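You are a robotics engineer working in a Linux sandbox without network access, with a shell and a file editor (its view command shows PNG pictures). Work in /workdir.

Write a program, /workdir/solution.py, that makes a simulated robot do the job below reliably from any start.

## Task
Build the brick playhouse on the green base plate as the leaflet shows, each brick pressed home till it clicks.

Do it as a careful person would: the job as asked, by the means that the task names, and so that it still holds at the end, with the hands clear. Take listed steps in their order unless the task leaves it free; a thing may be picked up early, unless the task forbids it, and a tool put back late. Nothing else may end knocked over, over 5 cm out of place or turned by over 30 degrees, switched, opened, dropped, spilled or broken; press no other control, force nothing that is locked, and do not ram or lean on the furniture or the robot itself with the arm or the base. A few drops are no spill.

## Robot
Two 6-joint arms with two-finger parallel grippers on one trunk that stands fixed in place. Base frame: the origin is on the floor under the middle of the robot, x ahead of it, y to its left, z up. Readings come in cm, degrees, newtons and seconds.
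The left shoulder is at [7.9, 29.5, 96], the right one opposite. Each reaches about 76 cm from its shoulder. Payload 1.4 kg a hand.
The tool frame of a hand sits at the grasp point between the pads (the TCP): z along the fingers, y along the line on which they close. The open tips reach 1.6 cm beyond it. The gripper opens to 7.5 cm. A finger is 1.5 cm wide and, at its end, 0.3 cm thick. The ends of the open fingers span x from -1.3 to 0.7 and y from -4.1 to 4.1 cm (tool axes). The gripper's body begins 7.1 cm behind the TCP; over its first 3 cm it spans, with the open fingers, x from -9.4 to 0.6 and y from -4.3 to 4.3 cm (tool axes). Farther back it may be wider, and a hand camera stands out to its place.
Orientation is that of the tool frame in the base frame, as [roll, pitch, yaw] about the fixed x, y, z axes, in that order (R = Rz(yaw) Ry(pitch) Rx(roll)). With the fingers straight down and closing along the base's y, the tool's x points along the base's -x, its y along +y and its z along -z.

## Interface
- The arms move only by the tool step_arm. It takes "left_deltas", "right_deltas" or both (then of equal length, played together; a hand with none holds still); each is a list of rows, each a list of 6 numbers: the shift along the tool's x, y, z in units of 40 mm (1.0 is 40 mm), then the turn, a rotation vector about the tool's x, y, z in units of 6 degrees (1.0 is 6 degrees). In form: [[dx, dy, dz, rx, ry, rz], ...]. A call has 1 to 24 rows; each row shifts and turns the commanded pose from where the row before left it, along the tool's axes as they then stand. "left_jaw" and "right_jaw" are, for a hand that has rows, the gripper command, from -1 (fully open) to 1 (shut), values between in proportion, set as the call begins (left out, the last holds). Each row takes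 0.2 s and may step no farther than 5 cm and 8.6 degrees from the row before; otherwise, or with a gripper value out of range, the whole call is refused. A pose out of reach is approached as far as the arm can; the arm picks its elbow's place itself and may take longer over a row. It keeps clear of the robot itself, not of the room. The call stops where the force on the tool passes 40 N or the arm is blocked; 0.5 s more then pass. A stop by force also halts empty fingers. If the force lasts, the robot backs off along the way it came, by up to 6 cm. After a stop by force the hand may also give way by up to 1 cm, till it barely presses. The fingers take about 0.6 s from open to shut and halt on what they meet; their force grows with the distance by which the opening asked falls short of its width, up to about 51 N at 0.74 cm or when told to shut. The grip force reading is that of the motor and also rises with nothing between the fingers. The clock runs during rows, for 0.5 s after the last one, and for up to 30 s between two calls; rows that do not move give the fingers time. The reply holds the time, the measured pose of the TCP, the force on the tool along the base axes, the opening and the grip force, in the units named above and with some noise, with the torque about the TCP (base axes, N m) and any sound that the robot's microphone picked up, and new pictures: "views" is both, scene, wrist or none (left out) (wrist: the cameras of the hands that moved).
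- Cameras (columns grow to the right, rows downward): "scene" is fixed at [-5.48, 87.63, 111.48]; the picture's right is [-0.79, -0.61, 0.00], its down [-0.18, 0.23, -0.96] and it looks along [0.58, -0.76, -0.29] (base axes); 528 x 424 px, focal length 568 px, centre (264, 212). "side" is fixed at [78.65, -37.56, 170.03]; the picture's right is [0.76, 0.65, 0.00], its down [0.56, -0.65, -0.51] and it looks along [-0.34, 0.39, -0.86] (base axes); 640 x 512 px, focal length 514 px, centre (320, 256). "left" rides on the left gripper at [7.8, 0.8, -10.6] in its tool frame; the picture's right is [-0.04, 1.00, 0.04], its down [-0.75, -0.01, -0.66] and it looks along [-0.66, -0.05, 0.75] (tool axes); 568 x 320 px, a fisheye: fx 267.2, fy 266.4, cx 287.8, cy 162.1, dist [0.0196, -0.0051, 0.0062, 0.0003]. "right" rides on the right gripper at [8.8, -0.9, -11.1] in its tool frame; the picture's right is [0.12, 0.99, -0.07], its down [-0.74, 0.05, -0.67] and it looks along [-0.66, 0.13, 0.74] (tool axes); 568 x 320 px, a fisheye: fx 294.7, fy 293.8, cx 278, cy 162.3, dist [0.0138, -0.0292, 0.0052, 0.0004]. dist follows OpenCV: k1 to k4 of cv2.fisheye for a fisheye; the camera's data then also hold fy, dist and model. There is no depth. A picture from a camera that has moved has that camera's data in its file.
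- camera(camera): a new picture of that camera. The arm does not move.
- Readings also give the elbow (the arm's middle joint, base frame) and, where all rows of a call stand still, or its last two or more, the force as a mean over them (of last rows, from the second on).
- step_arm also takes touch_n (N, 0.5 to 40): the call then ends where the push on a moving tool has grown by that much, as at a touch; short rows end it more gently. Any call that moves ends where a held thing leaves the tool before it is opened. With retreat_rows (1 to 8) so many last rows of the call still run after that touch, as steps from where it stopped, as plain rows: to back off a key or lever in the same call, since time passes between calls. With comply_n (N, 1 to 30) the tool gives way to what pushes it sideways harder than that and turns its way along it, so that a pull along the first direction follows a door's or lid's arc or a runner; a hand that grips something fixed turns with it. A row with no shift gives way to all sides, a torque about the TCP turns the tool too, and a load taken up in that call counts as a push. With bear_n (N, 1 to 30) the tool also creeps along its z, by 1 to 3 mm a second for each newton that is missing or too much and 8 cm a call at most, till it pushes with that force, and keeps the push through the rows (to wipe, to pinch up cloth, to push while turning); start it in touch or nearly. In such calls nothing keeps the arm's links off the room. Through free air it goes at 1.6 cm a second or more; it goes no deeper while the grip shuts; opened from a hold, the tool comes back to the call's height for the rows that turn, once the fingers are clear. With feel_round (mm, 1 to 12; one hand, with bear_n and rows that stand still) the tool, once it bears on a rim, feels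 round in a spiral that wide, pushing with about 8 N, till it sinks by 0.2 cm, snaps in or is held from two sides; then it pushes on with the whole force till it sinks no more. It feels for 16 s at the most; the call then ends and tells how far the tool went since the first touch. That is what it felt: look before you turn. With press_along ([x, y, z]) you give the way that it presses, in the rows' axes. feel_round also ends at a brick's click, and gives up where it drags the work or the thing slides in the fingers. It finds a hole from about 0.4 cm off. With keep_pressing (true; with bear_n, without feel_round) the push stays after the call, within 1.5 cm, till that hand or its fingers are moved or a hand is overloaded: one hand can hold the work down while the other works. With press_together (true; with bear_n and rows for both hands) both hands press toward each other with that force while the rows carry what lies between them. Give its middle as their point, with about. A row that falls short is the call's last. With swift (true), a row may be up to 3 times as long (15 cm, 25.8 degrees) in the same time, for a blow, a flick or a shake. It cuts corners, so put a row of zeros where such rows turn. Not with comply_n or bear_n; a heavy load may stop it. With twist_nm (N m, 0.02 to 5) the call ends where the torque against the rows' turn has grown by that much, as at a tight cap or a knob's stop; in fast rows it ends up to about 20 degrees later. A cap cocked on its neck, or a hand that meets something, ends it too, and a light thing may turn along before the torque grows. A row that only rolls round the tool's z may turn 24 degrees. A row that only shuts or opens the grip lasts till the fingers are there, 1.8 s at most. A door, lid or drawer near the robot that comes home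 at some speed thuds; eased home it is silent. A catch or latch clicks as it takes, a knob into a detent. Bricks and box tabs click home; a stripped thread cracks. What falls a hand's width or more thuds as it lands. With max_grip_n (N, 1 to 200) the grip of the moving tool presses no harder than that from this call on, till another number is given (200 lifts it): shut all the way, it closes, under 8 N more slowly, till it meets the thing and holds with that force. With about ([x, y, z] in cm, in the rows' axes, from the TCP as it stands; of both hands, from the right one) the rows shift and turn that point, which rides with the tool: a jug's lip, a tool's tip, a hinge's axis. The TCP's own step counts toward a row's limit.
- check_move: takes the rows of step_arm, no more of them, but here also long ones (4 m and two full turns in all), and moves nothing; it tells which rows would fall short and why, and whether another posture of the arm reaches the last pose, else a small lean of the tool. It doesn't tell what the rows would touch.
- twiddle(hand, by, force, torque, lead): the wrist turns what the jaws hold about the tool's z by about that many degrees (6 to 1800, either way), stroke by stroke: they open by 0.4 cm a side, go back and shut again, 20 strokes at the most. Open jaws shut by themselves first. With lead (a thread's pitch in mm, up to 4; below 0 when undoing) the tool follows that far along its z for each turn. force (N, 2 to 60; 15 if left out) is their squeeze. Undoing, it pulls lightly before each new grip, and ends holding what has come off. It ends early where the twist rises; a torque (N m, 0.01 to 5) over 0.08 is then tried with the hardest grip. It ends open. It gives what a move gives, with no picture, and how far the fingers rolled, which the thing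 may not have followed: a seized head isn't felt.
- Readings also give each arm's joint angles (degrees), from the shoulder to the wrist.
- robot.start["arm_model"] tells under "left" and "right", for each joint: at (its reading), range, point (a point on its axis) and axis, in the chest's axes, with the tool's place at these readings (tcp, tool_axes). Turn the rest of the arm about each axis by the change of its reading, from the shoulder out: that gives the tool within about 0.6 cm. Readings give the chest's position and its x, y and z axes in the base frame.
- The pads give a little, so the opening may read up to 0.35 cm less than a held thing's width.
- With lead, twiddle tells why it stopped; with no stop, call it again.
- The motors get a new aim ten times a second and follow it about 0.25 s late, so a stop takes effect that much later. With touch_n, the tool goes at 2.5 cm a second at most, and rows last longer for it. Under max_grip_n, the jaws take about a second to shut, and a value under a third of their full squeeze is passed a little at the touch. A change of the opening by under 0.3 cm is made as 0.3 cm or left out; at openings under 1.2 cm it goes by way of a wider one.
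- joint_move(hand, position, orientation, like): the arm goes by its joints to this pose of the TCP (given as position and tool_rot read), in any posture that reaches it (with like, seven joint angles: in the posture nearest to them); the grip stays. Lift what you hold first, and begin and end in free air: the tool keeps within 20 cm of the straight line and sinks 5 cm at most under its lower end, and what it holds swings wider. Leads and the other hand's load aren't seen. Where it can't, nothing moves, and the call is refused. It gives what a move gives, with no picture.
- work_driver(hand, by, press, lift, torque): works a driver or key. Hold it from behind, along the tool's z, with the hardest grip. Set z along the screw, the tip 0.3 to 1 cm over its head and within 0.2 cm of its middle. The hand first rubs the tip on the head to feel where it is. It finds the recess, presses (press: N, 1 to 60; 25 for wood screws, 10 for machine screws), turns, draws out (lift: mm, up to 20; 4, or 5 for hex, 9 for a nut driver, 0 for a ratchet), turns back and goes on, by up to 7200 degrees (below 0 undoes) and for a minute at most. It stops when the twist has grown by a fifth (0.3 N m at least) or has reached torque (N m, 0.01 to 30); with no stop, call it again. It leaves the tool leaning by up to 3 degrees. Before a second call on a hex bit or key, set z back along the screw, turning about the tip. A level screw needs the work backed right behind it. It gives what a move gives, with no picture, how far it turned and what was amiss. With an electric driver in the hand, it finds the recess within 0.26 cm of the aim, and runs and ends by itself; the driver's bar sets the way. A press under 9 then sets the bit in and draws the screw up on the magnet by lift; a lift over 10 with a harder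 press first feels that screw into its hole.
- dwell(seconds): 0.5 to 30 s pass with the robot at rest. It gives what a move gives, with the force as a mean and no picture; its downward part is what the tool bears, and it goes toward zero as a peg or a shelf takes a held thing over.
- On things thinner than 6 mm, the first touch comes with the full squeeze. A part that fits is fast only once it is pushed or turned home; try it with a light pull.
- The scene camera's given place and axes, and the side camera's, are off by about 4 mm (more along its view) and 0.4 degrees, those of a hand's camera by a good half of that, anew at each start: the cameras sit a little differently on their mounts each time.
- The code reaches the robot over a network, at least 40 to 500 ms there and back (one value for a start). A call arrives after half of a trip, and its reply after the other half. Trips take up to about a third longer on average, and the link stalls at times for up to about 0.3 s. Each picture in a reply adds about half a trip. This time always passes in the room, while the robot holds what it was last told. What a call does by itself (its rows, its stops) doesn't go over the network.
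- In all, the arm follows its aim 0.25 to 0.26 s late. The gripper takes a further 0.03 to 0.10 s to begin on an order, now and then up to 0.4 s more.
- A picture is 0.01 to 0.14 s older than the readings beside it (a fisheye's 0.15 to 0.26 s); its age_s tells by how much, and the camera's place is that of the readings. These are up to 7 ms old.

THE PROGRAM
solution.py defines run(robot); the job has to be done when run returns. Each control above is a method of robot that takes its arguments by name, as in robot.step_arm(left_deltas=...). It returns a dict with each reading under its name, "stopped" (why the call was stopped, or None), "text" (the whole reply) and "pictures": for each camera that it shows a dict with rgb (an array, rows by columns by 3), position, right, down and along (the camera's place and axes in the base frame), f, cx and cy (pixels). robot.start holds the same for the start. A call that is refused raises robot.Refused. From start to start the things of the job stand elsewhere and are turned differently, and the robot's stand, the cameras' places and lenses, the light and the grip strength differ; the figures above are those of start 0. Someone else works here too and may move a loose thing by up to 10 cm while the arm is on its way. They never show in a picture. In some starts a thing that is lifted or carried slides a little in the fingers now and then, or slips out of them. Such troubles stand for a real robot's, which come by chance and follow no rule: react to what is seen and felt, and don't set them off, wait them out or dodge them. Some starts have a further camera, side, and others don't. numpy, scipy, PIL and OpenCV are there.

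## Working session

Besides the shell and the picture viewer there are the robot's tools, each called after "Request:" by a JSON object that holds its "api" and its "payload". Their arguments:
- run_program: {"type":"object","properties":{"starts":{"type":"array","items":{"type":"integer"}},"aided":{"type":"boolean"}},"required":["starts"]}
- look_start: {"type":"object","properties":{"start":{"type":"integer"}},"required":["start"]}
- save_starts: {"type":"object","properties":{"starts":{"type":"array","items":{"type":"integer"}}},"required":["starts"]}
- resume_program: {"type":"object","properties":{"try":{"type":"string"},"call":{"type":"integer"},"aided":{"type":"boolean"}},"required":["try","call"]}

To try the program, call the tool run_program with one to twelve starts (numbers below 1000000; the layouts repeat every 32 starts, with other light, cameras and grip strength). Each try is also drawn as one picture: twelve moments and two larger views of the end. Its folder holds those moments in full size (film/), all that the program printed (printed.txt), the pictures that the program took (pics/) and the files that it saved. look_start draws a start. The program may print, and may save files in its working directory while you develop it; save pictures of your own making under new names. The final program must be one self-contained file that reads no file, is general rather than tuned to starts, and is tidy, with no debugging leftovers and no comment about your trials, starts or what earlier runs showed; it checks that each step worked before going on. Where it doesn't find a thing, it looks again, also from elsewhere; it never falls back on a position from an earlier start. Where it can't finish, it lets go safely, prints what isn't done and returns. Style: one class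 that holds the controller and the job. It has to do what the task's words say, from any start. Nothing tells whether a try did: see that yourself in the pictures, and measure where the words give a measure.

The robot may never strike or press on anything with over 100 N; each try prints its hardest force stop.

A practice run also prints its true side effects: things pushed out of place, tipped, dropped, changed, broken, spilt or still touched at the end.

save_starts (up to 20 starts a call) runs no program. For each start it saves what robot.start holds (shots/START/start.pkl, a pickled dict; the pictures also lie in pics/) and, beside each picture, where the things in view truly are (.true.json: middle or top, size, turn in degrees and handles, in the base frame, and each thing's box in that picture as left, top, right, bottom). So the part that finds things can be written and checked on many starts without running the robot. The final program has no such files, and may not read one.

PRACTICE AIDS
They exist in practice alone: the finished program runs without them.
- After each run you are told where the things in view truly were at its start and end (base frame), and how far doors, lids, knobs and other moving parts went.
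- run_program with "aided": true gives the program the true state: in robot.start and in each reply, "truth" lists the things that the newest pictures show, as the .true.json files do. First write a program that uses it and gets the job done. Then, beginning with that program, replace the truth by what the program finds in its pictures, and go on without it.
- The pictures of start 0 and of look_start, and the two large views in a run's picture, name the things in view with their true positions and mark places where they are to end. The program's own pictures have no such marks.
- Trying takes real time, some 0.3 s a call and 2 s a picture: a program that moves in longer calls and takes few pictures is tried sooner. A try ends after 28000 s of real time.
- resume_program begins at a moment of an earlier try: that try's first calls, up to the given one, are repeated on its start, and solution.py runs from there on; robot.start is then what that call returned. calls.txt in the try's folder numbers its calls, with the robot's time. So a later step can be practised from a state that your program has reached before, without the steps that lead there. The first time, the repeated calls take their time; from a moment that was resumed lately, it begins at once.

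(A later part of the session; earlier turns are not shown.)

```bash
cd /workdir; cat dev/src/o_build.py; cat dev/wrap.py; cat dev/go.sh dev/mk.sh dev/ed.py
```

```text
    # ------------------------------------------------------------ pressing a brick home

    def sight_seat(self, seat_pose, loaded=True):
        """From one picture of both the held part and the house: the tool's goal, and how far the part is from it."""
        view = self.picture(self.held.hand, loaded)
        self.check_grip(view)
        tool = self.tool(view.hand)
        goal = self.sight_house(view) @ seat_pose @ inv(self.held.pose) @ inv(view.tool) @ tool
        miss, ray = ((tool - goal) @ self.held.pose)[:3, 3], (view.pose - view.tool @ self.held.pose)[:3, 3]
        # A picture tells least along its rays; for a part that rests on the studs, their height makes up for that.
        aside = miss - ray * np.clip(miss[2] - LEAD_IN, -0.35, 0.25) / ray[2]
        return Record(seat=seat_pose, goal=goal, miss=miss, aside=aside * (1, 1, 0), twist=step_of(tool @ inv(goal))[3:])

    def sight_house(self, view):
        """The plate's pose in a picture that has to show it."""
        if not view.plate_studs:
            self.plate_lost = True
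            raise RuntimeError('the base plate is not where it was')
        return view.pose @ view.plate

    def engage(self, place, way_round):
        """Sets the held brick on its studs, by sight and in small hops, and presses it onto them."""
        hand, seat_pose = self.held.hand, place.pose @ way_round
        if place.kind is SLOPE:
            seat_pose = seat_pose @ turn(Y, -0.4)       # the low end first, as no fingertip can press there
        beside = [other for other in self.built if other.pose[2, 3] == place.pose[2, 3] and (
            np.abs(other.pose - place.pose)[:2, 3] < (other.kind.size + place.kind.size)[:2] / 2 + 0.1).all()]
        away = sum(np.sign((place.pose - other.pose)[0, 3]) for other in beside) * self.plate[:3, 0]
        wall = max([other.kind.size[2] for other in beside], default=0)
        self.travel(hand, shift(0.3 * away + (wall + 2.2) * Z) @ self.plate @ seat_pose @ inv(self.held.pose))
        for _ in range(3):
            seen = self.sight_seat(seat_pose, loaded=False)
            self.settle(hand, shift(0.3 * away + (wall + 1) * Z) @ seen.goal, 0.12, 0.3)
            if norm(seen.miss[:2] - 0.3 * away[:2]) < 0.8 and norm(seen.twist) < 3:
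                break
        self.touches, self.sounds = self.touches + 1, []
        rest, stuck = self.leading(hand, shift(-0.04 * away + 0.2 * Z) @ seen.goal), 0
        for hop in range(14):
            way = [up(1.2) @ rest] * (hop > 0) + [up(0.4) @ rest, rest]
            if beside and seen.miss[2] > max(wall - 0.4, 0.5):
                way = [shift(0.3 * away + z * Z) @ rest for z in (wall + 0.9, max(wall - 1, 0.3))] + way[-2:]
            self.touch_down(hand, way)
            seen, last = self.sight_seat(seat_pose), seen
            stuck = stuck + 1 if hop and norm(seen.aside - last.aside) < 0.025 and norm(seen.aside) < 0.15 else 0
            if seen.miss[2] < 0.6 and self.press_in_hand(seen, stuck):
                return
            pivot = (rest @ self.held.pose)[:3, 3]
            rest = shift(pivot - 0.8 * seen.aside - 0.03 * away) @ turn(-0.6 * seen.twist) @ shift(-pivot) @ rest
        raise RuntimeError(f'the {place.kind.name} does not go onto its studs')

    def touch_down(self, hand, way):
        """Leads the held part down through poses, then rubs it lightly on what it meets."""
        readings, point = reading_for(hand, np.array(way), self.errors[hand]), self.held.pose[:3, 3]
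        forces = np.vstack([-1.0 * Z, ring(0.8, -1.5, 6), -3.5 * Z])
        self.play(hand, [*readings, *(pushing_aim(hand, readings[-1], point, force) for force in forces)],
                  stride=0.8, pause=1, views='wrist')

    def press_in_hand(self, seen, stuck):
        """Presses the held brick down if the studs seem to have caught it. Tells whether it may be let go."""
        held, off = self.held, norm(seen.aside) - 0.04 * stuck
        if self.held_low():
            # Pressed home, it would leave the fingertips jammed between itself and the next studs.
            return off < 0.05 and self.push(held.hand, up(LEAD_IN) @ seen.goal, held.pose[:3, 3], -5 * Z, stride=0.6)
        if off > 0.1:
            return False
        self.push(held.hand, seen.goal, held.pose[:3, 3], -(20 + 3 * stuck) * Z, stride=0.8, pause=1, views='wrist')
        return 'click' in self.sounds or stuck > 1 or self.sight_seat(seen.seat).miss[2] < seen.miss[2] - 0.13

    def held_low(self):
        return apply(self.held_grip()[0], FINGER_RIM)[:, 2].min() < STUD_HEIGHT + 0.1 or self.held.kind.size[2] == FLAT

    def clicked(self):
        return self.sounds.count('click') > self.sounds.count('pop')

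    def press_home(self, hand, place):
        """Presses on a brick's top with the shut fingertips, which leaves it free to sit level, till it clicks."""
        kind, pitches = place.kind, np.arange(-30, 31, 5)
        top = kind.studs.mean(axis=0) if len(kind.studs) else kind.size * Z
        for force in (22, 29, 34, None):
            view = self.picture(hand)
            plate = self.sight_house(view)
            if self.clicked():
                return
            evidence = colours_in(view, self.palette[hand])[kind.colour] * view.open
            part = fitted(view, kind, plate @ place.pose, np.eye(4), (0.3, 0.3, 0.3, 3, 3, 3), evidence,
                          standing(plate, self.built[:-1])[1:])
            if not force or not part or part.score < 0.45 or norm((part.pose - plate @ place.pose)[:2, 3]) > 0.4:
                break
            poses = self.tool(hand) @ turn(Y, pitches)
            tips = np.outer(np.clip(-poses[:, 2, 0] / 0.1, -1, 1), 0.55 * X) + (TIP + self.longer.get(hand, 0)) * Z
            poses[:, :3, 3] = apply(plate @ place.pose, top[None]) - np.einsum('nij,nj->ni', poses[:, :3, :3], tips)
            best = (self.costs(hand, up(1) @ poses) + np.abs(pitches) / 25).argmin()
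            self.follow(hand, [up(2) @ poses[best]], gap=0, pause=1)
            self.settle(hand, up(1.2) @ poses[best], 0.15, 0.5)
            rest = self.leading(hand, poses[best])
            self.touches += 1
            self.push(hand, rest, tips[best], np.outer((0, -2, -force, -force, -force, 0), Z), stride=1)
            self.follow(hand, [up(3) @ poses[best]], stride=1.5)
            self.play(hand, [], gap=FULL_GAP, pause=3, views='wrist')
        self.built.pop()
        self.miss(middle_of(Record(kind=kind, pose=plate @ place.pose)))
        self.scan(view)
        raise RuntimeError(f'the {kind.name} has not clicked')

    # ------------------------------------------------------------ the job

    def fetch(self, place):
        """Picks up the brick that is best for a seat, or else moves something that is in the way."""
        parts = self.find(place.kind)
        on_plate = [part for part in parts if part_clearance(self.house()[:1], middle_of(part) * (1, 1, 0)
                                                             + self.plate[2, 3] * Z) < 0.5]
        parts = on_plate or parts
        outlooks = [self.outlook(place, self.plate, part) for part in parts]
        costs = [self.best_grip(part, outlook.onward).cost for part, outlook in zip(parts, outlooks)]
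        part, outlook = parts[np.argmin(costs)], outlooks[np.argmin(costs)]
        if min(costs) < DEAD_END:
            return self.pick_up(part, outlook.onward)
        if self.look_closer(part):
            return None
        point = middle_of(part) if outlook.from_stop.min() < DEAD_END else (self.plate @ place.pose)[:3, 3]
        for other in sorted(self.loose, key=lambda other: part_clearance([other], point, 20)):
            if other is not part and norm(middle_of(other) - point) < 14:
                if self.best_grip(other).cost < DEAD_END:
                    self.keep_free = [Record(kind=PLATE, pose=shift(*point[:2], self.plate[2, 3]))]
                    return self.move_aside(other, self.plate)
        raise RuntimeError(f'there is no way to bring the {place.kind.name} to its seat')

    def add(self, place):
        """Takes the next step in bringing a brick to a seat. Tells whether it is home."""
        if not self.held:
            self.fetch(place)
            return False
        held = self.held
        if held.kind is not place.kind:
            self.put_by(self.plate)
            return False
        self.keep_free = []
        cost, way_round = self.seat_costs(held.hand, place, self.plate, self.held_grip(), held.width)
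        stop = self.best_stop(self.outlook(place, self.plate))
        if min(stop.cost + 1, DEAD_END) < cost[0]:
            self.put_down(stop)
            return False
        self.engage(place, way_round[0])
        self.follow(held.hand, [up(0.1) @ self.tool(held.hand)], stride=2)
        self.let_go(held.hand, held.width + (0.2 if self.held_low() else 0.7))
        self.built.append(place)
        return True

    def persist(self, name, step, *arguments):
        """Repeats a step till it tells that it is done, and puts things right where it goes wrong."""
        for _ in range(30):
            try:
                if self.plate_lost:
                    self.find_plate()
                if step(*arguments):
                    return
            except RuntimeError as trouble:
                print(f'{name}: {trouble}; trying again')
                self.recover()
        raise LookupError(f'{name} could not be done')

    def recover(self):
        held = self.held
        if held and self.gap(held.hand) < held.width - 0.9:
            self.held = None
            self.miss(self.tool(held.hand)[:3, 3])

    def next_brick(self, place):
        if not any(place is other for other in self.built) and not self.add(place):
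            return False
        self.press_home(self.working, place)
        return True

    def build(self):
        for hand in SIDE:
            self.park(hand)
        self.survey()
        self.persist('step 1', self.set_plate)
        for place in HOUSE:
            self.persist(f'step {place.step}', self.next_brick, place)
        for hand in SIDE:
            self.park(hand)
"""dev wrapper: logs every picture and call"""
import sys,pickle,time,os,traceback,copy
import numpy as np, cv2
cv2.setNumThreads(1)
np.set_printoptions(precision=2, suppress=True, linewidth=190)
def slim(parts): return [dict({k:v for k,v in vars(p).items() if k!='kind'},kind=p.kind.name) for p in parts]
T0=time.time(); MAXT=4
def make(sol):
    class Dev(sol.Builder):
        n=0; pics=0
        def play(s,hand,aims,**k):
            r=super().play(hand,aims,**k)
            with open('calls.pkl','ab') as f: pickle.dump(dict(n=s.robot.n,hand=hand,aim=s.aim[hand],aims=np.array(aims),reading=s.reading(hand),ok=r,k=k,reply={a:b for a,b in s.reply.items() if a not in('pictures','truth')}),f)
            if s.reply.get('heard'): s.P('     heard',s.reply['heard'])
            if not r: print('   !! stopped',s.reply['stopped'],sol.re.findall('.*out of reach.*',s.reply['text']) if not s.reply['stopped'] else '')
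            return r
        def camera_reading(s,h): return super().camera_reading(h) if h in s.reply.get('pictures',{}) else np.eye(4)
        def state(s): return dict(errors=s.errors,plate=s.plate,mat=s.mat,built=len(s.built),loose=slim(s.loose),held=s.held and slim([s.held])[0],mount=s.mount,palette=s.palette,aim=s.aim,parked=s.parked)
        def picture(s,hand,*a):
            st=copy.deepcopy(s.state())
            v=super().picture(hand,*a)
            with open('views.pkl','ab') as f: pickle.dump(dict(i=s.pics,call=s.robot.n,hand=hand,reply=s.reply,before=st,plate=s.plate,errors=s.errors,studs=v.plate_studs),f)
            v.i=s.pics; s.pics+=1
            return v
        def P(s,*a): print('[%d|%d]'%(s.robot.n,s.pics),*a,flush=True)
        def tr(s,kind,p):
            from dbg import NAMES
            T=[t for t in s.reply.get('truth',[]) if NAMES[t['name']].name==kind.name and np.linalg.norm(np.array(t['centre'])-p)<3]
            return T[0] if T else None
        def pick_up(s,part,onward):
            s.P('pick',part.kind.name,sol.middle_of(part),'lean %d sc %.2f'%(sol.lean(part.pose),part.score)); super().pick_up(part,onward)
        def lower(s,hand,part,goal):
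            super().lower(hand,part,goal); s.P('  grip',hand,'sc %.2f slant %d'%(part.score,180-sol.lean(goal)),'miss',(s.tool(hand)-goal)[:3,3],{k:round(float(v),2) for k,v in s.longer.items()})
        def check_grip(s,view):
            p=s.held.pose; super().check_grip(view); d=sol.step_of(sol.inv(sol.shift(p[:3,3]))@s.held.pose@sol.inv(p)@sol.shift(p[:3,3]))
            s.P('  held sc %.2f'%s.held.score,d,'gap',s.gap(s.held.hand))
        def sight_seat(s,sp,**k):
            g=super().sight_seat(sp,**k); h=s.held.hand; T=s.tool(h); ax=sol.unit(T[:3,1]*(1,1,0))
            s.P('  seat',g.miss,'aside',np.array([np.cross(ax,-sol.Z),ax])@g.aside,'rot',sol.step_of(sol.inv(g.goal)@T)[3:].round(1),'Fz',s.reply[h+'_wrist_force'][2]); return g
        def put_down(s,stop): s.P('  put down',stop.pose[:3,3],'lean %d tip %d'%(sol.lean(stop.pose),sol.norm(sol.step_of(stop.tip)[3:]))); super().put_down(stop)
        def engage(s,place,w): s.save(); super().engage(place,w); s.P('  engaged',s.sounds,'slant %d'%(180-sol.lean(s.tool(s.held.hand))))
        def press_home(s,hand,place): n=s.robot.n; super().press_home(hand,place); s.P('  HOME',s.sounds,s.robot.n-n)
        def persist(s,name,step,*a):
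            s.P('===',len(s.built),a[0].kind.name if a else name,'t',s.reply['time'],'cpu %d'%time.process_time(),'min %.1f'%((time.time()-T0)/60)); s.troubles=0
            s.save(); super().persist(name,step,*a)
        def recover(s):
            s.troubles+=1
            if s.troubles>MAXT or os.path.exists('/workdir/dev/STOP'): raise KeyboardInterrupt
            super().recover()
        def choose_site(s):
            p=super().choose_site(); s.P('site',s.plate[:2,3],'%d ->'%sol.heading(s.plate[:3,0]),p[:2,3],'%d'%sol.heading(p[:3,0]),s.site_costs(np.array([s.plate,s.plate@sol.turn(sol.Z,180),p])),s.slides_to(p[None])[1].sum()); return p
        def slide_plate(s,way): super().slide_plate(way); s.P('slid',s.plate[:2,3],'%d'%sol.heading(s.plate[:3,0]))
        def dump(s): return {k:v for k,v in vars(s).items() if k not in('robot','reply','yaws','loose','built','held','keep_free')}|dict(loose=slim(s.loose),built=len(s.built),held=s.held and slim([s.held])[0])
        def save(s): pickle.dump(s.dump(),open('state%d.pkl'%s.robot.n,'wb'))
        def restore(s,f):
            d=pickle.load(open(f,'rb')); BY={k.name:k for k in sol.KINDS}; vars(s).update(d)
            s.loose=[sol.Record(**dict(p,kind=BY[p['kind']])) for p in d['loose']]; s.built=sol.HOUSE[:d['built']]; s.held=d.get('held') and sol.Record(**dict(d['held'],kind=BY[d['held']['kind']])); s.robot.n=int(f.split('state')[-1][:-4])
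        def survey(s):
            super().survey(); import collections
            c=collections.Counter(p.kind.name for p in s.loose); c.subtract(s.needed())
            s.P('survey',{k:v for k,v in c.items() if v},np.sort([p.score for p in s.loose])[:4],'mat',s.mat.half); pickle.dump(s.state(),open('state.pkl','wb'))
    return Dev
class Count:
    def __init__(s,robot): s.r=robot; s.n=0; s.start=robot.start; s.Refused=robot.Refused
    def __getattr__(s,name):
        def f(**k):
            s.n+=1; return getattr(s.r,name)(**k)
        return f
def main(sol,robot,job=None):
    out=sys.stdout; sys.stdout=open('log.txt','w',buffering=1)
    b=make(sol)(Count(robot))
    try:
        if robot.start['time']>0:
            b.restore(open('/workdir/dev/resume.txt').read().strip())
        if job: job(b)
        elif robot.start['time']>0:
            if not b.built and b.site is None: b.persist('step 1',b.set_plate)
            for place in sol.HOUSE[len(b.built):]: b.persist('step',b.next_brick,place)
        else: b.build()
    except BaseException: traceback.print_exc(file=open('tb.txt','w')); print('EXC',repr(sys.exc_info()[1]))
    b.P('END built',len(b.built),'t',b.reply['time'],'cpu %d'%time.process_time(),'MB',__import__('resource').getrusage(0).ru_maxrss//1000)
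    sys.stdout=out; print('built',len(b.built))
#!/bin/bash
# freezes the present source for a run
cd /workdir/dev && sh mk.sh && mkdir -p frozen && cp sol.py wrap.py dbg.py frozen/ && sed -i "s#sys.path.insert(0,'/workdir/dev')#pass#" frozen/dbg.py && rm -f STOP && cat > /workdir/solution.py <<'F'
import sys; sys.path.insert(0,'/workdir/dev/frozen')
import sol, wrap
def run(robot):
    wrap.main(sol, robot)
F
#!/bin/bash
# joins the pieces; with an argument also installs the dev wrapper as solution.py
cd /workdir/dev && cat src/[a-y]_*.py > sol.py && python -m py_compile sol.py
import sys,glob
def rep(old,new,n=1):
    hits=[f for f in sorted(glob.glob('/workdir/dev/src/*.py')) if old in open(f).read()]
    assert len(hits)==1,(len(hits),old[:70])
    s=open(hits[0]).read(); assert n==0 or s.count(old)==n,(s.count(old),old[:70])
    open(hits[0],'w').write(s.replace(old,new))
def fun(text):
    """replaces the function or method that text defines"""
    import re
    text=text.strip('\n')+'\n'; m=re.match(r'( *)def (\w+)\(',text); ind,name=m.groups()
    pat=re.compile(r'^%sdef %s\(.*?\n(?:(?:%s +.*|)\n)*'%(ind,name,ind),re.M)
    hits=[f for f in sorted(glob.glob('/workdir/dev/src/*.py')) if pat.search(open(f).read())]
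    assert len(hits)==1,(name,hits)
    s=open(hits[0]).read(); m=pat.search(s); old=m.group(0); tail=old[len(old.rstrip('\n'))+1:]
    open(hits[0],'w').write(s[:m.start()]+text+tail+s[m.end():])
def show(*names):
    import re
    s=''.join(open(f).read() for f in sorted(glob.glob('/workdir/dev/src/*.py')))
    for name in names:
        m=re.search(r'^( *)def %s\(.*?\n(?:(?:\1 +.*|)\n)*'%name,s,re.M); print(m.group(0).rstrip()+'\n')
if __name__=='__main__': show(*sys.argv[1:])
```

```bash
cd /workdir; cat dev/src/k_moves.py dev/src/l_look.py
```

```text
# ---------------------------------------------------------------- the controller and the job

PARKED = {hand: shift(24, 50 * side, 101) @ turn(Z, 45 * side) @ FINGERS_DOWN for hand, side in SIDE.items()}
STILL = [0.0] * 6
SURE = 0.72                                      # the score above which a brick is taken as found


class Builder:
    """Finds the bricks with the hands' cameras and presses them onto the plate in the leaflet's order.

    A step that went wrong raises RuntimeError; whoever can try it another way catches that.
    """

    def __init__(self, robot):
        self.robot, self.reply, self.sounds = robot, robot.start, []
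        self.aim = {hand: self.reading(hand) for hand in SIDE}
        self.mount = {hand: inv(self.reading(hand)) @ self.camera_reading(hand) for hand in SIDE}
        self.errors = {hand: np.zeros(len(ERROR_SPREAD)) for hand in SIDE}
        self.sightings, self.palette, self.parked = [], {}, set()
        self.plate = self.mat = self.held = None
        self.built, self.loose, self.doubts = [], [], []
        self.area = self.searched = None
        self.yaws = itertools.cycle((0, 50, -50, 20, 85, -85, -20))
        self.longer, self.keep_free, self.touches = {}, [], 0
        self.site, self.plate_lost, self.working = None, False, None
        self.attempt, self.failed, self.presses = None, [], 0

    # ------------------------------------------------------------ readings

    def reading(self, hand):
        pose = shift(self.reply[hand + '_position'])
        pose[:3, :3] = Rotation.from_euler('xyz', self.reply[hand + '_tool_rot'], degrees=True).as_matrix()
        return pose

    def camera_reading(self, hand):
        lens = self.reply['pictures'][hand]
        pose = shift(lens['position'])
        pose[:3, :3] = Rotation.from_matrix(np.transpose([lens['right'], lens['down'], lens['along']])).as_matrix()
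        return pose

    def tool(self, hand):
        return true_pose(hand, self.reading(hand), self.errors[hand])

    def gap(self, hand):
        return self.reply[hand + '_finger_gap']

    def open_gap(self, hand):
        return None if self.held and self.held.hand == hand else FULL_GAP

    def house(self):
        return [] if self.plate is None else standing(self.plate, self.built)

    def carried(self):
        held = self.held
        return [Record(kind=held.kind, pose=self.tool(held.hand) @ held.pose)] if held else []

    # ------------------------------------------------------------ moving

    def play(self, hand, aims, stride=4.0, gap=None, pause=0, **options):
        """Leads the commanded pose through the aims. Tells whether the arm went all the way."""
        rows = rows_through([self.aim[hand], *aims], stride) + [STILL] * pause
        if gap is not None:
            options[hand + '_jaw'] = float(np.clip(1 - 2 * gap / FULL_GAP, -1, 1))
        self.parked.discard(hand)
        for first in range(0, len(rows), 24):
            self.reply = self.robot.step_arm(**{hand + '_deltas': rows[first:first + 24]}, **options)
            self.sounds += re.findall('click|pop', str(self.reply.get('heard')))
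            if self.reply['stopped'] or 'out of reach' in self.reply['text']:
                self.aim[hand] = self.reading(hand)
                return False
        self.aim[hand] = aims[-1] if len(aims) else self.aim[hand]
        return True

    def follow(self, hand, poses, **options):
        """Moves the tool through true poses."""
        if not self.play(hand, reading_for(hand, np.array(poses), self.errors[hand]), **options):
            raise RuntimeError(f'the {hand} arm was stopped: {self.reply["stopped"] or "out of reach"}')

    def settle(self, hand, goal, aside=0.06, upward=0.15):
        """Corrects the aim, against the joints' friction and sag, till the tool is at the goal."""
        wanted = reading_for(hand, goal, self.errors[hand])
        for _ in range(7):
            miss = (wanted - self.reading(hand))[:3] @ (0, 0, TIP, 1)
            if norm(miss[:2]) < aside and abs(miss[2]) < upward:
                break
            joints = joints_for(hand, np.array([self.aim[hand], wanted, self.reading(hand)]))
            aim = tool_pose(hand, joints[0] + 0.85 * (joints[1] - joints[2]))
            if norm((aim - wanted)[:3, 3]) > 2 or not self.play(hand, [aim], stride=0.3):
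                break

    def push(self, hand, poses, point, forces, **options):
        """Has the tool, held at about each true pose, push with each force in turn at a point of its own."""
        readings = reading_for(hand, poses, self.errors[hand]).reshape(-1, 4, 4)
        return self.play(hand, [pushing_aim(hand, reading, point, force)
                                for reading in readings for force in np.atleast_2d(forces)], **options)

    def clearance(self, points):
        return np.minimum(room_clearance(self.mat, points), part_clearance(self.house() + self.loose, points))

    def travel(self, hand, goal, gap=None):
        """Goes to a pose by the shortest way that keeps the hand and its load well clear of things."""
        if goal is not PARKED[hand]:
            self.park(OTHER[hand])
            self.working = hand
        points = hand_points(round(max(gap or 0, self.gap(hand))), 2)
        if self.held and self.held.hand == hand:
            points = np.vstack([points, apply(self.held.pose, self.held.kind.edges[::3, 0])])
        best = None
        for path in routes(hand, self.reading(hand), reading_for(hand, goal, self.errors[hand])):
            room = np.full(len(path), 3.0)
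            if self.mat:
                room = self.clearance(apply(true_pose(hand, path, self.errors[hand]), points)).min(axis=1)
            cost = (norm(np.diff(path[:, :3, 3], axis=0)).sum() + 10 * (np.maximum(2.5 - room, 0) ** 2).sum()
                    + 1000 * max(min(room[0], room[-1], 1.2) - room.min(), 0))
            if best is None or cost < best.cost:
                best = Record(cost=cost, path=path, room=room)
            if room.min() > 2.5:
                break
        if best.room.min() < min(best.room[0], best.room[-1], 0.5) - 0.3:
            raise RuntimeError(f'there is no clear way for the {hand} arm')
        self.follow(hand, true_pose(hand, best.path[1:], self.errors[hand]), gap=gap)

    def park(self, hand):
        if hand not in self.parked:
            self.travel(hand, PARKED[hand])
            self.parked.add(hand)

    # ------------------------------------------------------------ looking

    def picture(self, hand, loaded=False):
        """The last call's picture, or else a new one. Where it shows the plate, that tells of the arm's errors."""
        if hand not in self.reply['pictures']:
            self.play(hand, [], pause=1, views='wrist')
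        view = make_view(self.reply['pictures'][hand], self.tool(hand),
                         self.mount[hand] @ nudge(self.errors[hand][7:]), self.gap(hand))
        view.hand, view.reading = hand, self.camera_reading(hand) @ inv(self.mount[hand])
        self.locate(view)
        pose, view.plate_studs = self.track_plate(view)
        if self.plate is None and not view.plate_studs:
            return view
        view.plate = inv(view.pose) @ (pose if view.plate_studs else self.plate)
        if view.plate_studs >= 25 and not loaded:
            self.sightings.append(Record(hand=hand, reading=view.reading, mount=self.mount[hand], plate=view.plate,
                                         touches=self.touches))
            del self.sightings[25:-25]
            self.errors = arm_errors(self.sightings, self.errors)
            self.locate(view)
        pose = view.pose @ view.plate
        if view.plate_studs and (self.plate is None or norm((pose - self.plate)[:2, 3]) > 2 or self.mat is None
                                 or detail_at(view, pose[:3, 3]) > 8 and unit(view.plate[:3, 3])[2] > 0.85):
            self.plate = shift(pose[:3, 3]) @ turn(Z, heading(pose[:3, 0]))
            if self.mat:
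                self.mat.pose[2, 3] += (pose[2, 3] - self.mat.pose[2, 3]) / (4 if self.palette else 2)
        return view

    def locate(self, view):
        errors = self.errors[view.hand]
        view.tool = true_pose(view.hand, view.reading, errors)
        view.pose = view.tool @ self.mount[view.hand] @ nudge(errors[7:])

    def track_plate(self, view):
        """The plate's pose in a picture, and the number of its studs that were seen."""
        known = sum(sighting.hand == view.hand for sighting in self.sightings) >= 3
        spread = (0.6, 0.6, 0.4, 1, 1, 3) if known else (2, 2, 2, 4, 4, 5)
        blockers = self.loose + self.carried()
        if self.plate is None:
            return search_plate(view, SHOULDER[view.hand][2] - 21, 0, [], spread, [])
        pose, studs = fit_plate(view, self.plate, self.built, spread, blockers, 0.55)
        if studs >= (6 if self.built else 12):
            return pose, studs
        pose, studs = search_plate(view, self.mat.pose[2, 3] if self.mat else self.plate[2, 3],
                                   heading(self.plate[:3, 0]), self.built, spread, blockers)
        return pose, studs * (studs >= 20)

    def look_at(self, point, distance, yaw=0, hand=None):
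        """Takes a picture of a point from about that far, with the hand turned by about yaw."""
        hand = hand or ('left' if point[1] > 0 else 'right')
        pitches, rolls, yaws, stretch = grid(range(-20, 61, 10), (-20, 0, 20), range(-105, 106, 15),
                                             (0.85, 1, 1.15, 1.3, 1.5, 1.8, 2.2)).T
        poses = (turn(Z, heading(point - SHOULDER[hand])) @ turn(Y, -pitches) @ turn(X, rolls)
                 @ turn(Z, yaws) @ FINGERS_DOWN)
        cameras = poses @ self.mount[hand] @ turn(X, 15)
        poses = shift(point - cameras[:, :3, 3] - cameras[:, :3, 2] * (distance * stretch)[:, None]) @ poses
        cost = (3 * np.abs(stretch - 1) + ((180 - lean(cameras)) / 35) ** 2 + np.abs(yaws - yaw) / 40
                + np.hypot(pitches, 2 * rolls) / 60)
        usable = np.flatnonzero(slack(hand, reading_for(hand, poses, self.errors[hand], 1)) > 2)
        room = self.clearance(apply(poses[usable], hand_points(4, 2)))
        height = poses[usable, 2, 3] - self.mat.pose[2, 3]
        usable = usable[(room.min(axis=1) > 2.5) & (height > (6 if self.palette else 10))]
        if not len(usable):
            raise RuntimeError(f'the {hand} hand cannot look there')
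        self.travel(hand, poses[usable[cost[usable].argmin()]], self.open_gap(hand))
        return self.picture(hand)

    def find_plate(self):
        """Looks over the table from above the robot's edge of it till the plate is seen."""
        for (x, y, z, pitch), hand in itertools.product(
                ((30, 12, 98, 0), (34, 0, 96, 15), (34, 30, 96, 10), (24, 5, 98, -15), (44, 15, 96, 20)), SIDE):
            self.travel(hand, shift(x, y * SIDE[hand], z) @ turn(Y, -pitch) @ FINGERS_DOWN, self.open_gap(hand))
            view = self.picture(hand)
            if view.plate_studs >= 20:
                self.plate_lost = False
                return view
        raise LookupError('the base plate is not to be seen')

    def survey(self):
        """Learns the arms' errors from the plate, then maps the mat and the bricks on and round it."""
        views = [self.find_plate()]
        self.mat = Record(pose=shift(self.plate[:3, 3]), half=np.array([7, 70]))
        for hand in (views[0].hand, OTHER[views[0].hand]):
            for distance, yaw in ((28, 0), (22, 75), (20, 0), (22, -75), (30, -30), (25, 40), (33, 10), (25, -50)):
                if sum(sighting.hand == hand for sighting in self.sightings) < 5:
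                    views.append(self.look_at(self.plate[:3, 3], distance, yaw, hand))
        side = SIDE[views[-1].hand]
        for x, y in ((-0.8, 0.35), (-0.8, 0.9), (0.4, 0.85), (-0.8, -0.35), (-0.8, -0.9), (0.4, -0.85)):
            self.map_mat(views)
            views.append(self.look_at((self.mat.pose @ shift(*(self.mat.half * (x, y * side)), 0))[:3, 3], 27))
        self.map_mat(views)
        (depth, width), step = self.mat.half, 2.0
        self.area = apply(self.mat.pose, grid(np.arange(-depth - 5, depth, step), np.arange(-width - 12, width + 12, step), [1]))
        self.searched = np.zeros(len(self.area))
        self.palette = {hand: palette_of([view for view in views if view.hand == hand], self.mat) for hand in SIDE}
        for view in views[::-1]:
            self.scan(view)
        for _ in range(10):
            if all(len(self.sure(kind)) >= self.needed().count(kind.name) for kind in KINDS):
                break
            self.look_further(KINDS)

    def map_mat(self, views):
        for view in views:
            self.locate(view)
        self.mat = mat_in(views, up(self.mat.pose[2, 3] - self.plate[2, 3]) @ self.plate)

    def needed(self):
        return [place.kind.name for place in HOUSE[len(self.built):]]

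    def sure(self, kind, least=SURE):
        """The loose bricks of a kind that fit their pictures best, as many as are needed at the most."""
        parts = [part for part in self.loose if part.kind is kind and part.score > least]
        return sorted(parts, key=lambda part: -part.score)[:self.needed().count(kind.name)]

    def scan(self, view):
        """Brings the list of loose bricks up to date from a picture."""
        kinds, house = [kind for kind in KINDS if kind.name in self.needed()], standing(view.pose @ view.plate, self.built)
        self.loose = find_bricks(view, self.palette[view.hand], self.mat, house, self.carried(), self.loose, kinds)
        self.searched += np.minimum(detail_at(view, self.area) / 11, 1) ** 5 * in_sight(view, self.area, house[1:])

    def look_further(self, kinds):
        """Takes one more look: at a doubtful brick like those kinds, or else where least has been seen."""
        colours = {kind.colour for kind in kinds}
        doubtful = [part for part in self.loose if part.kind.colour in colours and not any(
            part is other for other in self.sure(part.kind))]
        if not any(self.look_closer(part) for part in sorted(doubtful, key=lambda part: -part.score)):
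            closeness = np.exp(-0.5 * (norm(self.area - self.area[:, None]) / 4) ** 2)
            least = (closeness @ np.sqrt(self.searched) / closeness.sum(axis=1)).argmin()
            self.searched += 0.3 * closeness[least]
            self.scan(self.look_at(self.area[least], 24, next(self.yaws)))

    def look_closer(self, part):
        """Takes a close look at a part, unless it has had two. Tells whether it did."""
        point = middle_of(part)
        looks = sum(norm(point - other) < 3 for other in self.doubts)
        if looks < 2:
            self.doubts.append(point)
            part.detail = 0
            self.scan(self.look_at(point, 20, (0, 60)[looks]))
        return looks < 2

    def miss(self, point):
        """Notes that a brick is no longer at a point, so that the search begins again round it."""
        self.searched = np.minimum(self.searched + 0.5, (norm(self.area - point) / 22) ** 3)
        self.doubts = []

    def find(self, kind):
        """The loose bricks of a kind, after a search if any are missing."""
        for looks in range(30):
            likely = self.sure(kind, max(SURE - 0.03 * looks, 0.55))
            if len(likely) >= (self.needed().count(kind.name) if looks < 3 else 1):
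                return likely
            self.look_further([kind])
        raise LookupError(f'no {kind.name} is to be found')
```

```bash
cd /workdir; cat dev/src/m_plan.py dev/src/n_hands.py dev/src/p_site.py
```

```text
    # ------------------------------------------------------------ planning

    def costs(self, hand, poses):
        """What speaks against each pose of a hand; also, that something has gone wrong there before."""
        failures = sum(alike(attempt.pose, poses) for attempt in self.failed if attempt.hand == hand)
        return hand_costs(hand, self.errors[hand], self.mat, poses) + REGRIP * failures

    def seat_costs(self, hand, place, plate, grips, widths):
        """For each grip, the cost of pressing the part home with it, and the way round that goes with that."""
        turns = turn(Z, np.arange(0, 360, 360 / place.kind.symmetry))
        poses = (plate @ place.pose @ turns)[:, None] @ grips
        costs = (self.costs(hand, poses) + self.costs(hand, up(3) @ poses)) + NEVER * ~fit_to_press(place.kind, grips)
        costs += ((180 - lean(grips)) / 24) ** 4
        usable = costs < NEVER
        beside = [p for p in self.built if p.pose[2, 3] + p.kind.size[2] > place.pose[2, 3] + 0.1]
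        room = elbow_room(self.mat, standing(plate, beside)[1:] + self.loose, poses[usable],
                          np.broadcast_to(widths, usable.shape)[usable])
        costs[usable] += tightness(room)
        return costs.min(axis=0), turns[costs.argmin(axis=0)]

    def free_spots(self, kind, leaving):
        """A few clear places on the mat: some handy for either arm, some for both."""
        depth, width = self.mat.half - 1 - 0.8 * kind.body.radius
        spots = apply(self.mat.pose, grid(np.arange(-depth, depth, 1.5), np.arange(-width, width, 1.5), [0]))
        parts = [part for part in self.house() + self.loose + self.keep_free if part is not leaving]
        room = part_clearance(parts, spots + 0.5 * Z, 10) - kind.body.radius
        left, right = (np.abs(norm((spots - SHOULDER[hand])[:, :2]) - 36) for hand in SIDE)
        chosen = []
        for away in (left, right, np.maximum(left, right)) * 3:
            cost = (away / 12) ** 2 + 6 * np.exp(-room / 1.2) + NEVER * (room < 0.4)
            cost += 3 * sum(norm(spots - spot) < 4 for spot in chosen)
            if cost.min() < NEVER:
                chosen.append(spots[cost.argmin()])
        if not chosen:
            raise RuntimeError('there is no free place on the mat')
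        return np.array(chosen)

    def outlook(self, place, plate, part=None):
        """What is still to be paid on the way to a seat: from each grip, and from each place to put the part by."""
        kind, grips = place.kind, GRIPS[place.kind.name]
        upright = lean((part or self.carried()[0]).pose) < 45
        downs = [-Z] if upright else [-Z] + [side * down for down in (X, Y) for side in (1, -1)
                                             if kind.shape != 'slope' or side * down[0] >= 0]
        rests = np.array([resting(kind, down) for down in downs])
        tips, tipping = set_down(kind, rests, grips.poses)
        rest, grip = np.nonzero(tipping < NEVER)
        spots = (shift(self.free_spots(kind, part))[:, None] @ turn(Z, np.arange(0, 360, 20))).reshape(-1, 1, 4, 4)
        putting, taking, direct = {}, {}, {}
        for hand in SIDE:
            costs = np.full((len(spots), *tipping.shape), NEVER)
            costs[:, rest, grip] = self.costs(hand, spots @ (rests[rest] @ tips[rest, grip] @ grips.poses[grip]))
            putting[hand], taking[hand] = costs + tipping, costs + NEVER * tipping + grips.costs
            direct[hand] = self.seat_costs(hand, place, plate, grips.poses, grips.widths)[0]
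        onward = direct
        for _ in range(5):
            from_stop = REGRIP + np.min([taking[hand] + onward[hand] for hand in SIDE], axis=(0, 3), initial=DEAD_END)
            by_stop = {hand: (putting[hand] + from_stop[..., None]).min(axis=(0, 1)) for hand in SIDE}
            onward = {hand: np.minimum(direct[hand], by_stop[hand]) for hand in SIDE}
        return Record(onward=onward, by_stop=by_stop, spots=spots, rests=rests, from_stop=from_stop)

    def best_grip(self, part, onward=None, last=None):
        """The best way to pick a part up, given what each grip costs from there on; last is kept if nearly as good.

        Where no grip is in reach, the fingers may come at a skew and turn the part as they close.
        """
        grips, options = GRIPS[part.kind.name], []
        others = [other for other in self.house() + self.loose if other is not part]
        tips = apply(part.pose @ grips.poses, TIP * Z[None])[:, 0]
        for skew, hand in itertools.product((0, 20, -20, 40, -40), SIDE):
            if len(options) > 1 and min(option.cost for option in options) < DEAD_END / 3 + (skew / 8) ** 2:
                break
            poses = shift(tips) @ turn(Z, skew) @ shift(-tips) @ part.pose @ grips.poses
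            spans = (grips.widths + 2 * abs(np.sin(np.radians(skew)))) / np.cos(np.radians(skew))
            costs = np.maximum(self.costs(hand, poses), self.costs(hand, up(3) @ poses)) + grips.costs + (skew / 8) ** 2
            costs += onward[hand] if onward else 0
            room, usable = np.zeros(len(costs)), costs < NEVER
            room[usable] = elbow_room(ground_under(self.mat, part), others, poses[usable], spans[usable])
            costs += tightness(room) - (alike(last.pose, poses) if last and last.hand == hand else 0)
            index = costs.argmin()
            options.append(Record(hand=hand, cost=costs[index], width=grips.widths[index], span=spans[index],
                                  room=room[index], pose=poses[index] @ up(-self.longer.get(hand, 0))))
        return min(options, key=lambda option: option.cost)

    # ------------------------------------------------------------ picking up and putting down

    def see_again(self, part, hand):
        """The part as a new picture shows it."""
        view, point = self.picture(hand), middle_of(part)
        part.detail = 0
        self.scan(view)
        self.loose = [other for other in self.loose if other is not part]
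        near = [other for other in self.loose if other.kind is part.kind and norm(middle_of(other) - point) < 3]
        if not near:
            self.miss(point)
            raise RuntimeError(f'the {part.kind.name} is not where it was')
        return min(near, key=lambda other: norm(middle_of(other) - point))

    def hover(self, hand, pose, part, gap):
        """Goes to a pose over a part, or as far back from it as the hand's camera needs to show all of the part."""
        poses = shift(np.outer(np.arange(9), unit(pose[:3, 0] * (1, 1, 0)) + 0.2 * Z)) @ pose
        corners = apply(inv(poses @ self.mount[hand]) @ part.pose, part.kind.hull.corners)
        cut_off = np.maximum((-corners[..., 1] / corners[..., 2]).max(axis=1) - 0.48, 0)
        room = self.clearance(apply(poses, hand_points(round(gap), 2))).min(axis=1)
        barred = (self.costs(hand, poses) >= NEVER) | (room < min(room[0], 1.2))
        self.travel(hand, poses[(cut_off + barred.cumsum()).argmin()], gap)

    def pick_up(self, part, onward):
        """Hovers over a part, looks, and takes it once the picture agrees with the plan."""
        grip = None
        for looks in range(5):
            grip, last = self.best_grip(part, onward, grip), grip
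            if grip.cost > NEVER / 2:
                raise RuntimeError(f'there is no way to grip the {part.kind.name}')
            hand, gap = grip.hand, min(grip.span + np.clip(0.3 + grip.room, 0.7, 1.8), FULL_GAP)
            top = apply(part.pose, part.kind.hull.corners)[:, 2].max() - apply(grip.pose, FINGER_RIM)[:, 2].min()
            over, above = (shift(way_out(grip.pose) * (top + more)) @ grip.pose for more in (2.2, 0.6))
            self.attempt = grip
            if last and last.hand == hand and alike(last.pose, grip.pose):
                break
            self.hover(hand, over, part, gap)
            part = self.see_again(part, hand)
        else:
            raise RuntimeError(f'the pictures of the {part.kind.name} do not agree')
        self.follow(hand, [over, above], stride=1.2, gap=gap)
        self.settle(hand, above, 0.1, 0.4)
        self.lower(hand, part, grip.pose)
        self.play(hand, [], gap=0, pause=3)
        if not grip.width - 0.58 < self.gap(hand) < grip.span + 0.3:
            self.let_go(hand, gap)
            raise RuntimeError(f'the fingers did not close on the {part.kind.name} as they should')
        self.loose = [other for other in self.loose if other is not part]
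        self.held = Record(hand=hand, kind=part.kind, width=grip.width, doubt=0.15, score=0.8,
                           square=grip.span == grip.width and self.gap(hand) < grip.width,
                           pose=between_pads(part.kind, inv(self.tool(hand)) @ part.pose))
        self.rise(hand, 3)
        self.check_grip(self.picture(hand))

    def leading(self, hand, goal):
        """The aim for a short move to a goal: it keeps the lead that the present aim has on the reading."""
        joints = joints_for(hand, np.array([self.aim[hand], reading_for(hand, goal, self.errors[hand]), self.reading(hand)]))
        return true_pose(hand, tool_pose(hand, joints[0] + joints[1] - joints[2]), self.errors[hand])

    def lower(self, hand, part, goal):
        """Brings the open fingers down round a part; where height matters, they first feel for the ground."""
        corners = apply(part.pose, part.kind.body.corners)[:, 2]
        spare = apply(goal @ up(self.longer.get(hand, 0)), FINGER_RIM)[:, 2].min() - np.sort(corners)[:4].mean()
        if not askew(part) and (spare < 0.3 or spare < 0.9 and part.level and hand not in self.longer):
            self.push(hand, up(-spare - 0.4) @ goal, TIP * Z, -3.5 * Z, stride=0.8, pause=1)
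            early = self.tool(hand)[2, 3] - goal[2, 3] + spare
            if -0.9 < early < 0.55:
                goal = up(early) @ goal
                self.longer[hand] = self.longer.get(hand, 0) + early
            self.follow(hand, [goal], stride=1)
        else:
            self.follow(hand, [self.leading(hand, goal)], stride=0.8)
        self.settle(hand, goal, 0.25, 0.08 if spare < 0.3 else 0.2)

    def rise(self, hand, height, **options):
        tool = self.tool(hand)
        goal = reading_for(hand, shift(height * way_out(tool)) @ tool, self.errors[hand])
        self.follow(hand, [true_pose(hand, raised(hand, goal, 0, 0), self.errors[hand])], stride=1.2, **options)

    def let_go(self, hand, gap):
        self.play(hand, [], gap=gap, pause=2)
        self.held = None
        self.rise(hand, 4.5)

    def check_grip(self, view):
        """Sees how the held part now sits between the fingers."""
        held = self.held
        if self.gap(held.hand) < held.width - 0.9:
            raise RuntimeError(f'the {held.kind.name} has slipped out')
        found = fit_held(view, held, self.palette[held.hand], standing(view.pose @ view.plate, self.built))
        if found.score > 0.45:
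            held.pose, held.doubt = found.pose, 0.08
        held.score = max(found.score, 0.75)

    def held_grip(self):
        return (inv(self.held.pose) @ up(self.longer.get(self.held.hand, 0)))[None]

    def best_stop(self, outlook):
        """The best place to put the held part down, how it is tipped there, and what it costs from here on."""
        tips, tipping = set_down(self.held.kind, outlook.rests, self.held_grip() @ up(-0.4))
        stops = outlook.spots @ outlook.rests
        poses = stops @ tips[:, 0] @ self.held_grip()
        costs = self.costs(self.held.hand, poses) + tipping[:, 0]
        usable = costs < NEVER
        ground = Record(pose=up(-0.4) @ self.mat.pose, half=self.mat.half)
        costs[usable] += tightness(elbow_room(ground, self.house() + self.loose, poses[usable],
                                              np.full(usable.sum(), self.held.width + 1)))
        # The outlook leaves out what stands round a stop, so the best ones are looked at one by one.
        hoped, best = costs + outlook.from_stop, None
        for spot, rest in zip(*np.unravel_index(np.argsort(hoped, axis=None)[:60], hoped.shape)):
            if best and hoped[spot, rest] > best.cost - 0.3:
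                break
            part = Record(kind=self.held.kind, pose=stops[spot, rest], tip=tips[rest, 0])
            part.cost = costs[spot, rest] + REGRIP + min(self.best_grip(part, outlook.onward).cost, DEAD_END)
            best = part if not best or part.cost < best.cost else best
        return best

    def put_down(self, stop):
        """Sets the held part on the mat, by touch, and lets go."""
        held, pose = self.held, stop.pose @ stop.tip
        self.travel(held.hand, up(3) @ pose @ inv(held.pose))
        view = self.picture(held.hand)
        self.check_grip(view)
        self.scan(view)
        if part_clearance(self.loose + self.house(), apply(pose, held.kind.edges[:, 0])).min() < 0:
            raise RuntimeError(f'something lies where the {held.kind.name} was to be put')
        self.push(held.hand, up(-0.3) @ pose @ inv(held.pose), TIP * Z, -2.5 * Z, stride=0.7, pause=1)
        self.follow(held.hand, [up(0.1) @ self.tool(held.hand)])
        self.loose.append(Record(kind=held.kind, pose=stop.pose, level=True, score=0.8, detail=0))
        self.let_go(held.hand, min(held.width + 1.6, FULL_GAP))

    def move_aside(self, part, site):
        """Puts a loose brick on a free place from which it can later be brought to the plate at its site."""
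        place = next(place for place in HOUSE[::-1] if place.kind is part.kind)
        self.pick_up(part, self.outlook(place, site, part).by_stop)
        self.put_by(site)

    def put_by(self, site):
        place = next(place for place in HOUSE[::-1] if place.kind is self.held.kind)
        self.put_down(self.best_stop(self.outlook(place, site)))

    # ------------------------------------------------------------ where to build

    def site_costs(self, sites):
        """What it would cost to build the house with the plate at each of these poses."""
        pitches = turn(Z, [[0], [180]]) @ turn(Y, np.array([-34, -22, -11, 0, 11, 22, 34]))
        grips = pitches.reshape(-1, 4, 4) @ FINGERS_DOWN @ up(-TIP)
        tips = np.array([shift(HOUSE[n].pose[:3, 3] + rise * Z)
                         for n, rise in ((1, 0.5), (4, 2), (6, 2), (2, 0.5), (13, 4), (14, 4), (17, 4))])
        fetching = []
        for hand in SIDE:
            seats = 2 * self.costs(hand, sites[:, None, None] @ tips[:, None] @ grips).min(axis=2)
            away = np.array([norm((middle_of(part) - SHOULDER[hand])[:2]) for part in self.loose])
            fetching.append(np.minimum(seats, 60)[..., None] + (REGRIP + 1) * np.clip((away - 48) / 10, 0, 1))
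        return np.min(fetching, axis=0).mean(axis=1).sum(axis=1)

    def slides_to(self, sites):
        """The plate's poses on the way to each site, either way round, and which loose bricks lie in that way."""
        shares = np.linspace(0, 1, 9)
        angles = (heading(sites[:, :3, 0]) - heading(self.plate[:3, 0]) + 90) % 180 - 90
        ways = (shift((sites - self.plate)[:, None, :3, 3] * (1, 1, 0) * shares[:, None]) @ self.plate
                @ turn(Z, np.outer(angles, shares)))
        room = [outside(PLATE.body, apply(inv(ways), apply(part.pose, part.kind.edges[::5, 0])) * (1, 1, 0)).min(axis=2)
                for part in self.loose]
        return ways, (np.reshape(room, (-1, len(sites), 9)) < 0.5 + 0.9 * shares ** 2)[..., 1:].any(axis=2).T

    def best_pinch(self, way):
        """The best hand and grip on the plate's studs for sliding it along a way, and their cost."""
        grips, options = plate_grips(), []
        for hand in SIDE:
            costs = self.costs(hand, np.array([way[0], up(3) @ way[0], way[4], way[-1]])[:, None] @ grips).sum(axis=0) / 2
            usable = costs < NEVER / 2
            room = part_clearance(self.loose, apply(way[::4, None] @ grips[usable], hand_points(6, 2)))
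            costs[usable] += tightness(room.min(axis=(0, 2), initial=3) - 0.5)
            costs += norm(grips[:, :2, 3]) / 20
            options.append(Record(hand=hand, grip=grips[costs.argmin()], cost=costs.min()))
        return min(options, key=lambda option: option.cost)

    def choose_site(self):
        """Where to build: where the plate lies, unless the arms reach another place on the mat much better."""
        depth, width = self.mat.half
        spots = apply(self.mat.pose, grid(np.arange(7 - depth, depth - 7, 2.5), np.arange(-16, 17, 4), [0]))
        sites = (shift(spots)[:, None] @ turn(Z, heading(self.mat.pose[:3, 0]) + np.arange(0, 360, 18))).reshape(-1, 4, 4)
        sites = sites[off_mat(self.mat, apply(sites, PLATE.body.corners)).max(axis=1) < -0.5]
        ways, blocking = self.slides_to(sites)
        costs = self.site_costs(sites) + SLIDE + norm((sites - self.plate)[:, :2, 3]) / 5
        costs += blocking @ [REGRIP + self.best_grip(part).cost for part in self.loose]
        here = self.plate @ turn(Z, [0, 180])
        best = min(zip(self.site_costs(here), here), key=lambda option: option[0])
        for index in np.argsort(costs)[:40]:
            if costs[index] < best[0] - 1:
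                option = costs[index] + self.best_pinch(ways[index]).cost, sites[index]
                best = min(best, option, key=lambda option: option[0])
        return best[1]

    def set_plate(self):
        """Takes the next step in bringing the plate to a good site. Tells whether it is there."""
        if self.site is None:
            self.site = self.choose_site()
        (way,), (blocking,) = self.slides_to(self.site[None])
        self.keep_free = [Record(kind=PLATE, pose=pose) for pose in way]
        if self.held:
            self.put_by(self.site)
        elif norm((way[-1] - way[0])[:2, 3]) < 2.5 and way[-1, :3, 0] @ way[0, :3, 0] > 0.97:
            self.keep_free = []
            self.plate = self.plate @ turn(Z, 180 * (self.plate[:3, 0] @ self.site[:3, 0] < 0))
            return True
        elif blocking.any():
            self.move_aside(min(itertools.compress(self.loose, blocking),
                                key=lambda part: self.best_grip(part).cost), self.site)
        else:
            self.slide_plate(way)
        return False

    def slide_plate(self, way):
        """Pinches a line of the plate's studs and leads it along a way."""
        pinch = self.best_pinch(way)
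        if pinch.cost > DEAD_END:
            self.site = None
            raise RuntimeError('there is no way to grip the base plate')
        hand, grip, width = pinch.hand, pinch.grip, 3 * PITCH + 2 * STUD_RADIUS
        self.attempt = Record(hand=hand, pose=way[0] @ grip)
        self.travel(hand, up(2.5) @ way[0] @ grip, width + 0.33)
        plate = self.sight_house(self.picture(hand))
        if not alike(plate, way[0]):
            self.site = None
            raise RuntimeError('the base plate has been moved')
        self.settle(hand, up(0.9) @ plate @ grip, 0.07, 0.25)
        self.touches += 1
        self.push(hand, self.leading(hand, plate @ grip), TIP * Z, np.outer((0, -3), Z), stride=0.4)
        self.play(hand, [], gap=width - 1, pause=2)
        if abs(self.gap(hand) - width + 0.1) < 0.3:
            self.push(hand, way[1:] @ inv(way[0]) @ self.tool(hand), TIP * Z, -3 * Z, stride=1, pause=1)
        self.follow(hand, [self.tool(hand)])
        self.plate = way[norm((way @ grip - self.tool(hand))[:, :2, 3]).argmin()]
        self.let_go(hand, self.gap(hand) + 0.42)
        self.scan(self.look_at(self.plate[:3, 3], 24, hand=hand))
        if alike(self.plate, way[0]):
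            raise RuntimeError('the base plate has not come along')
```

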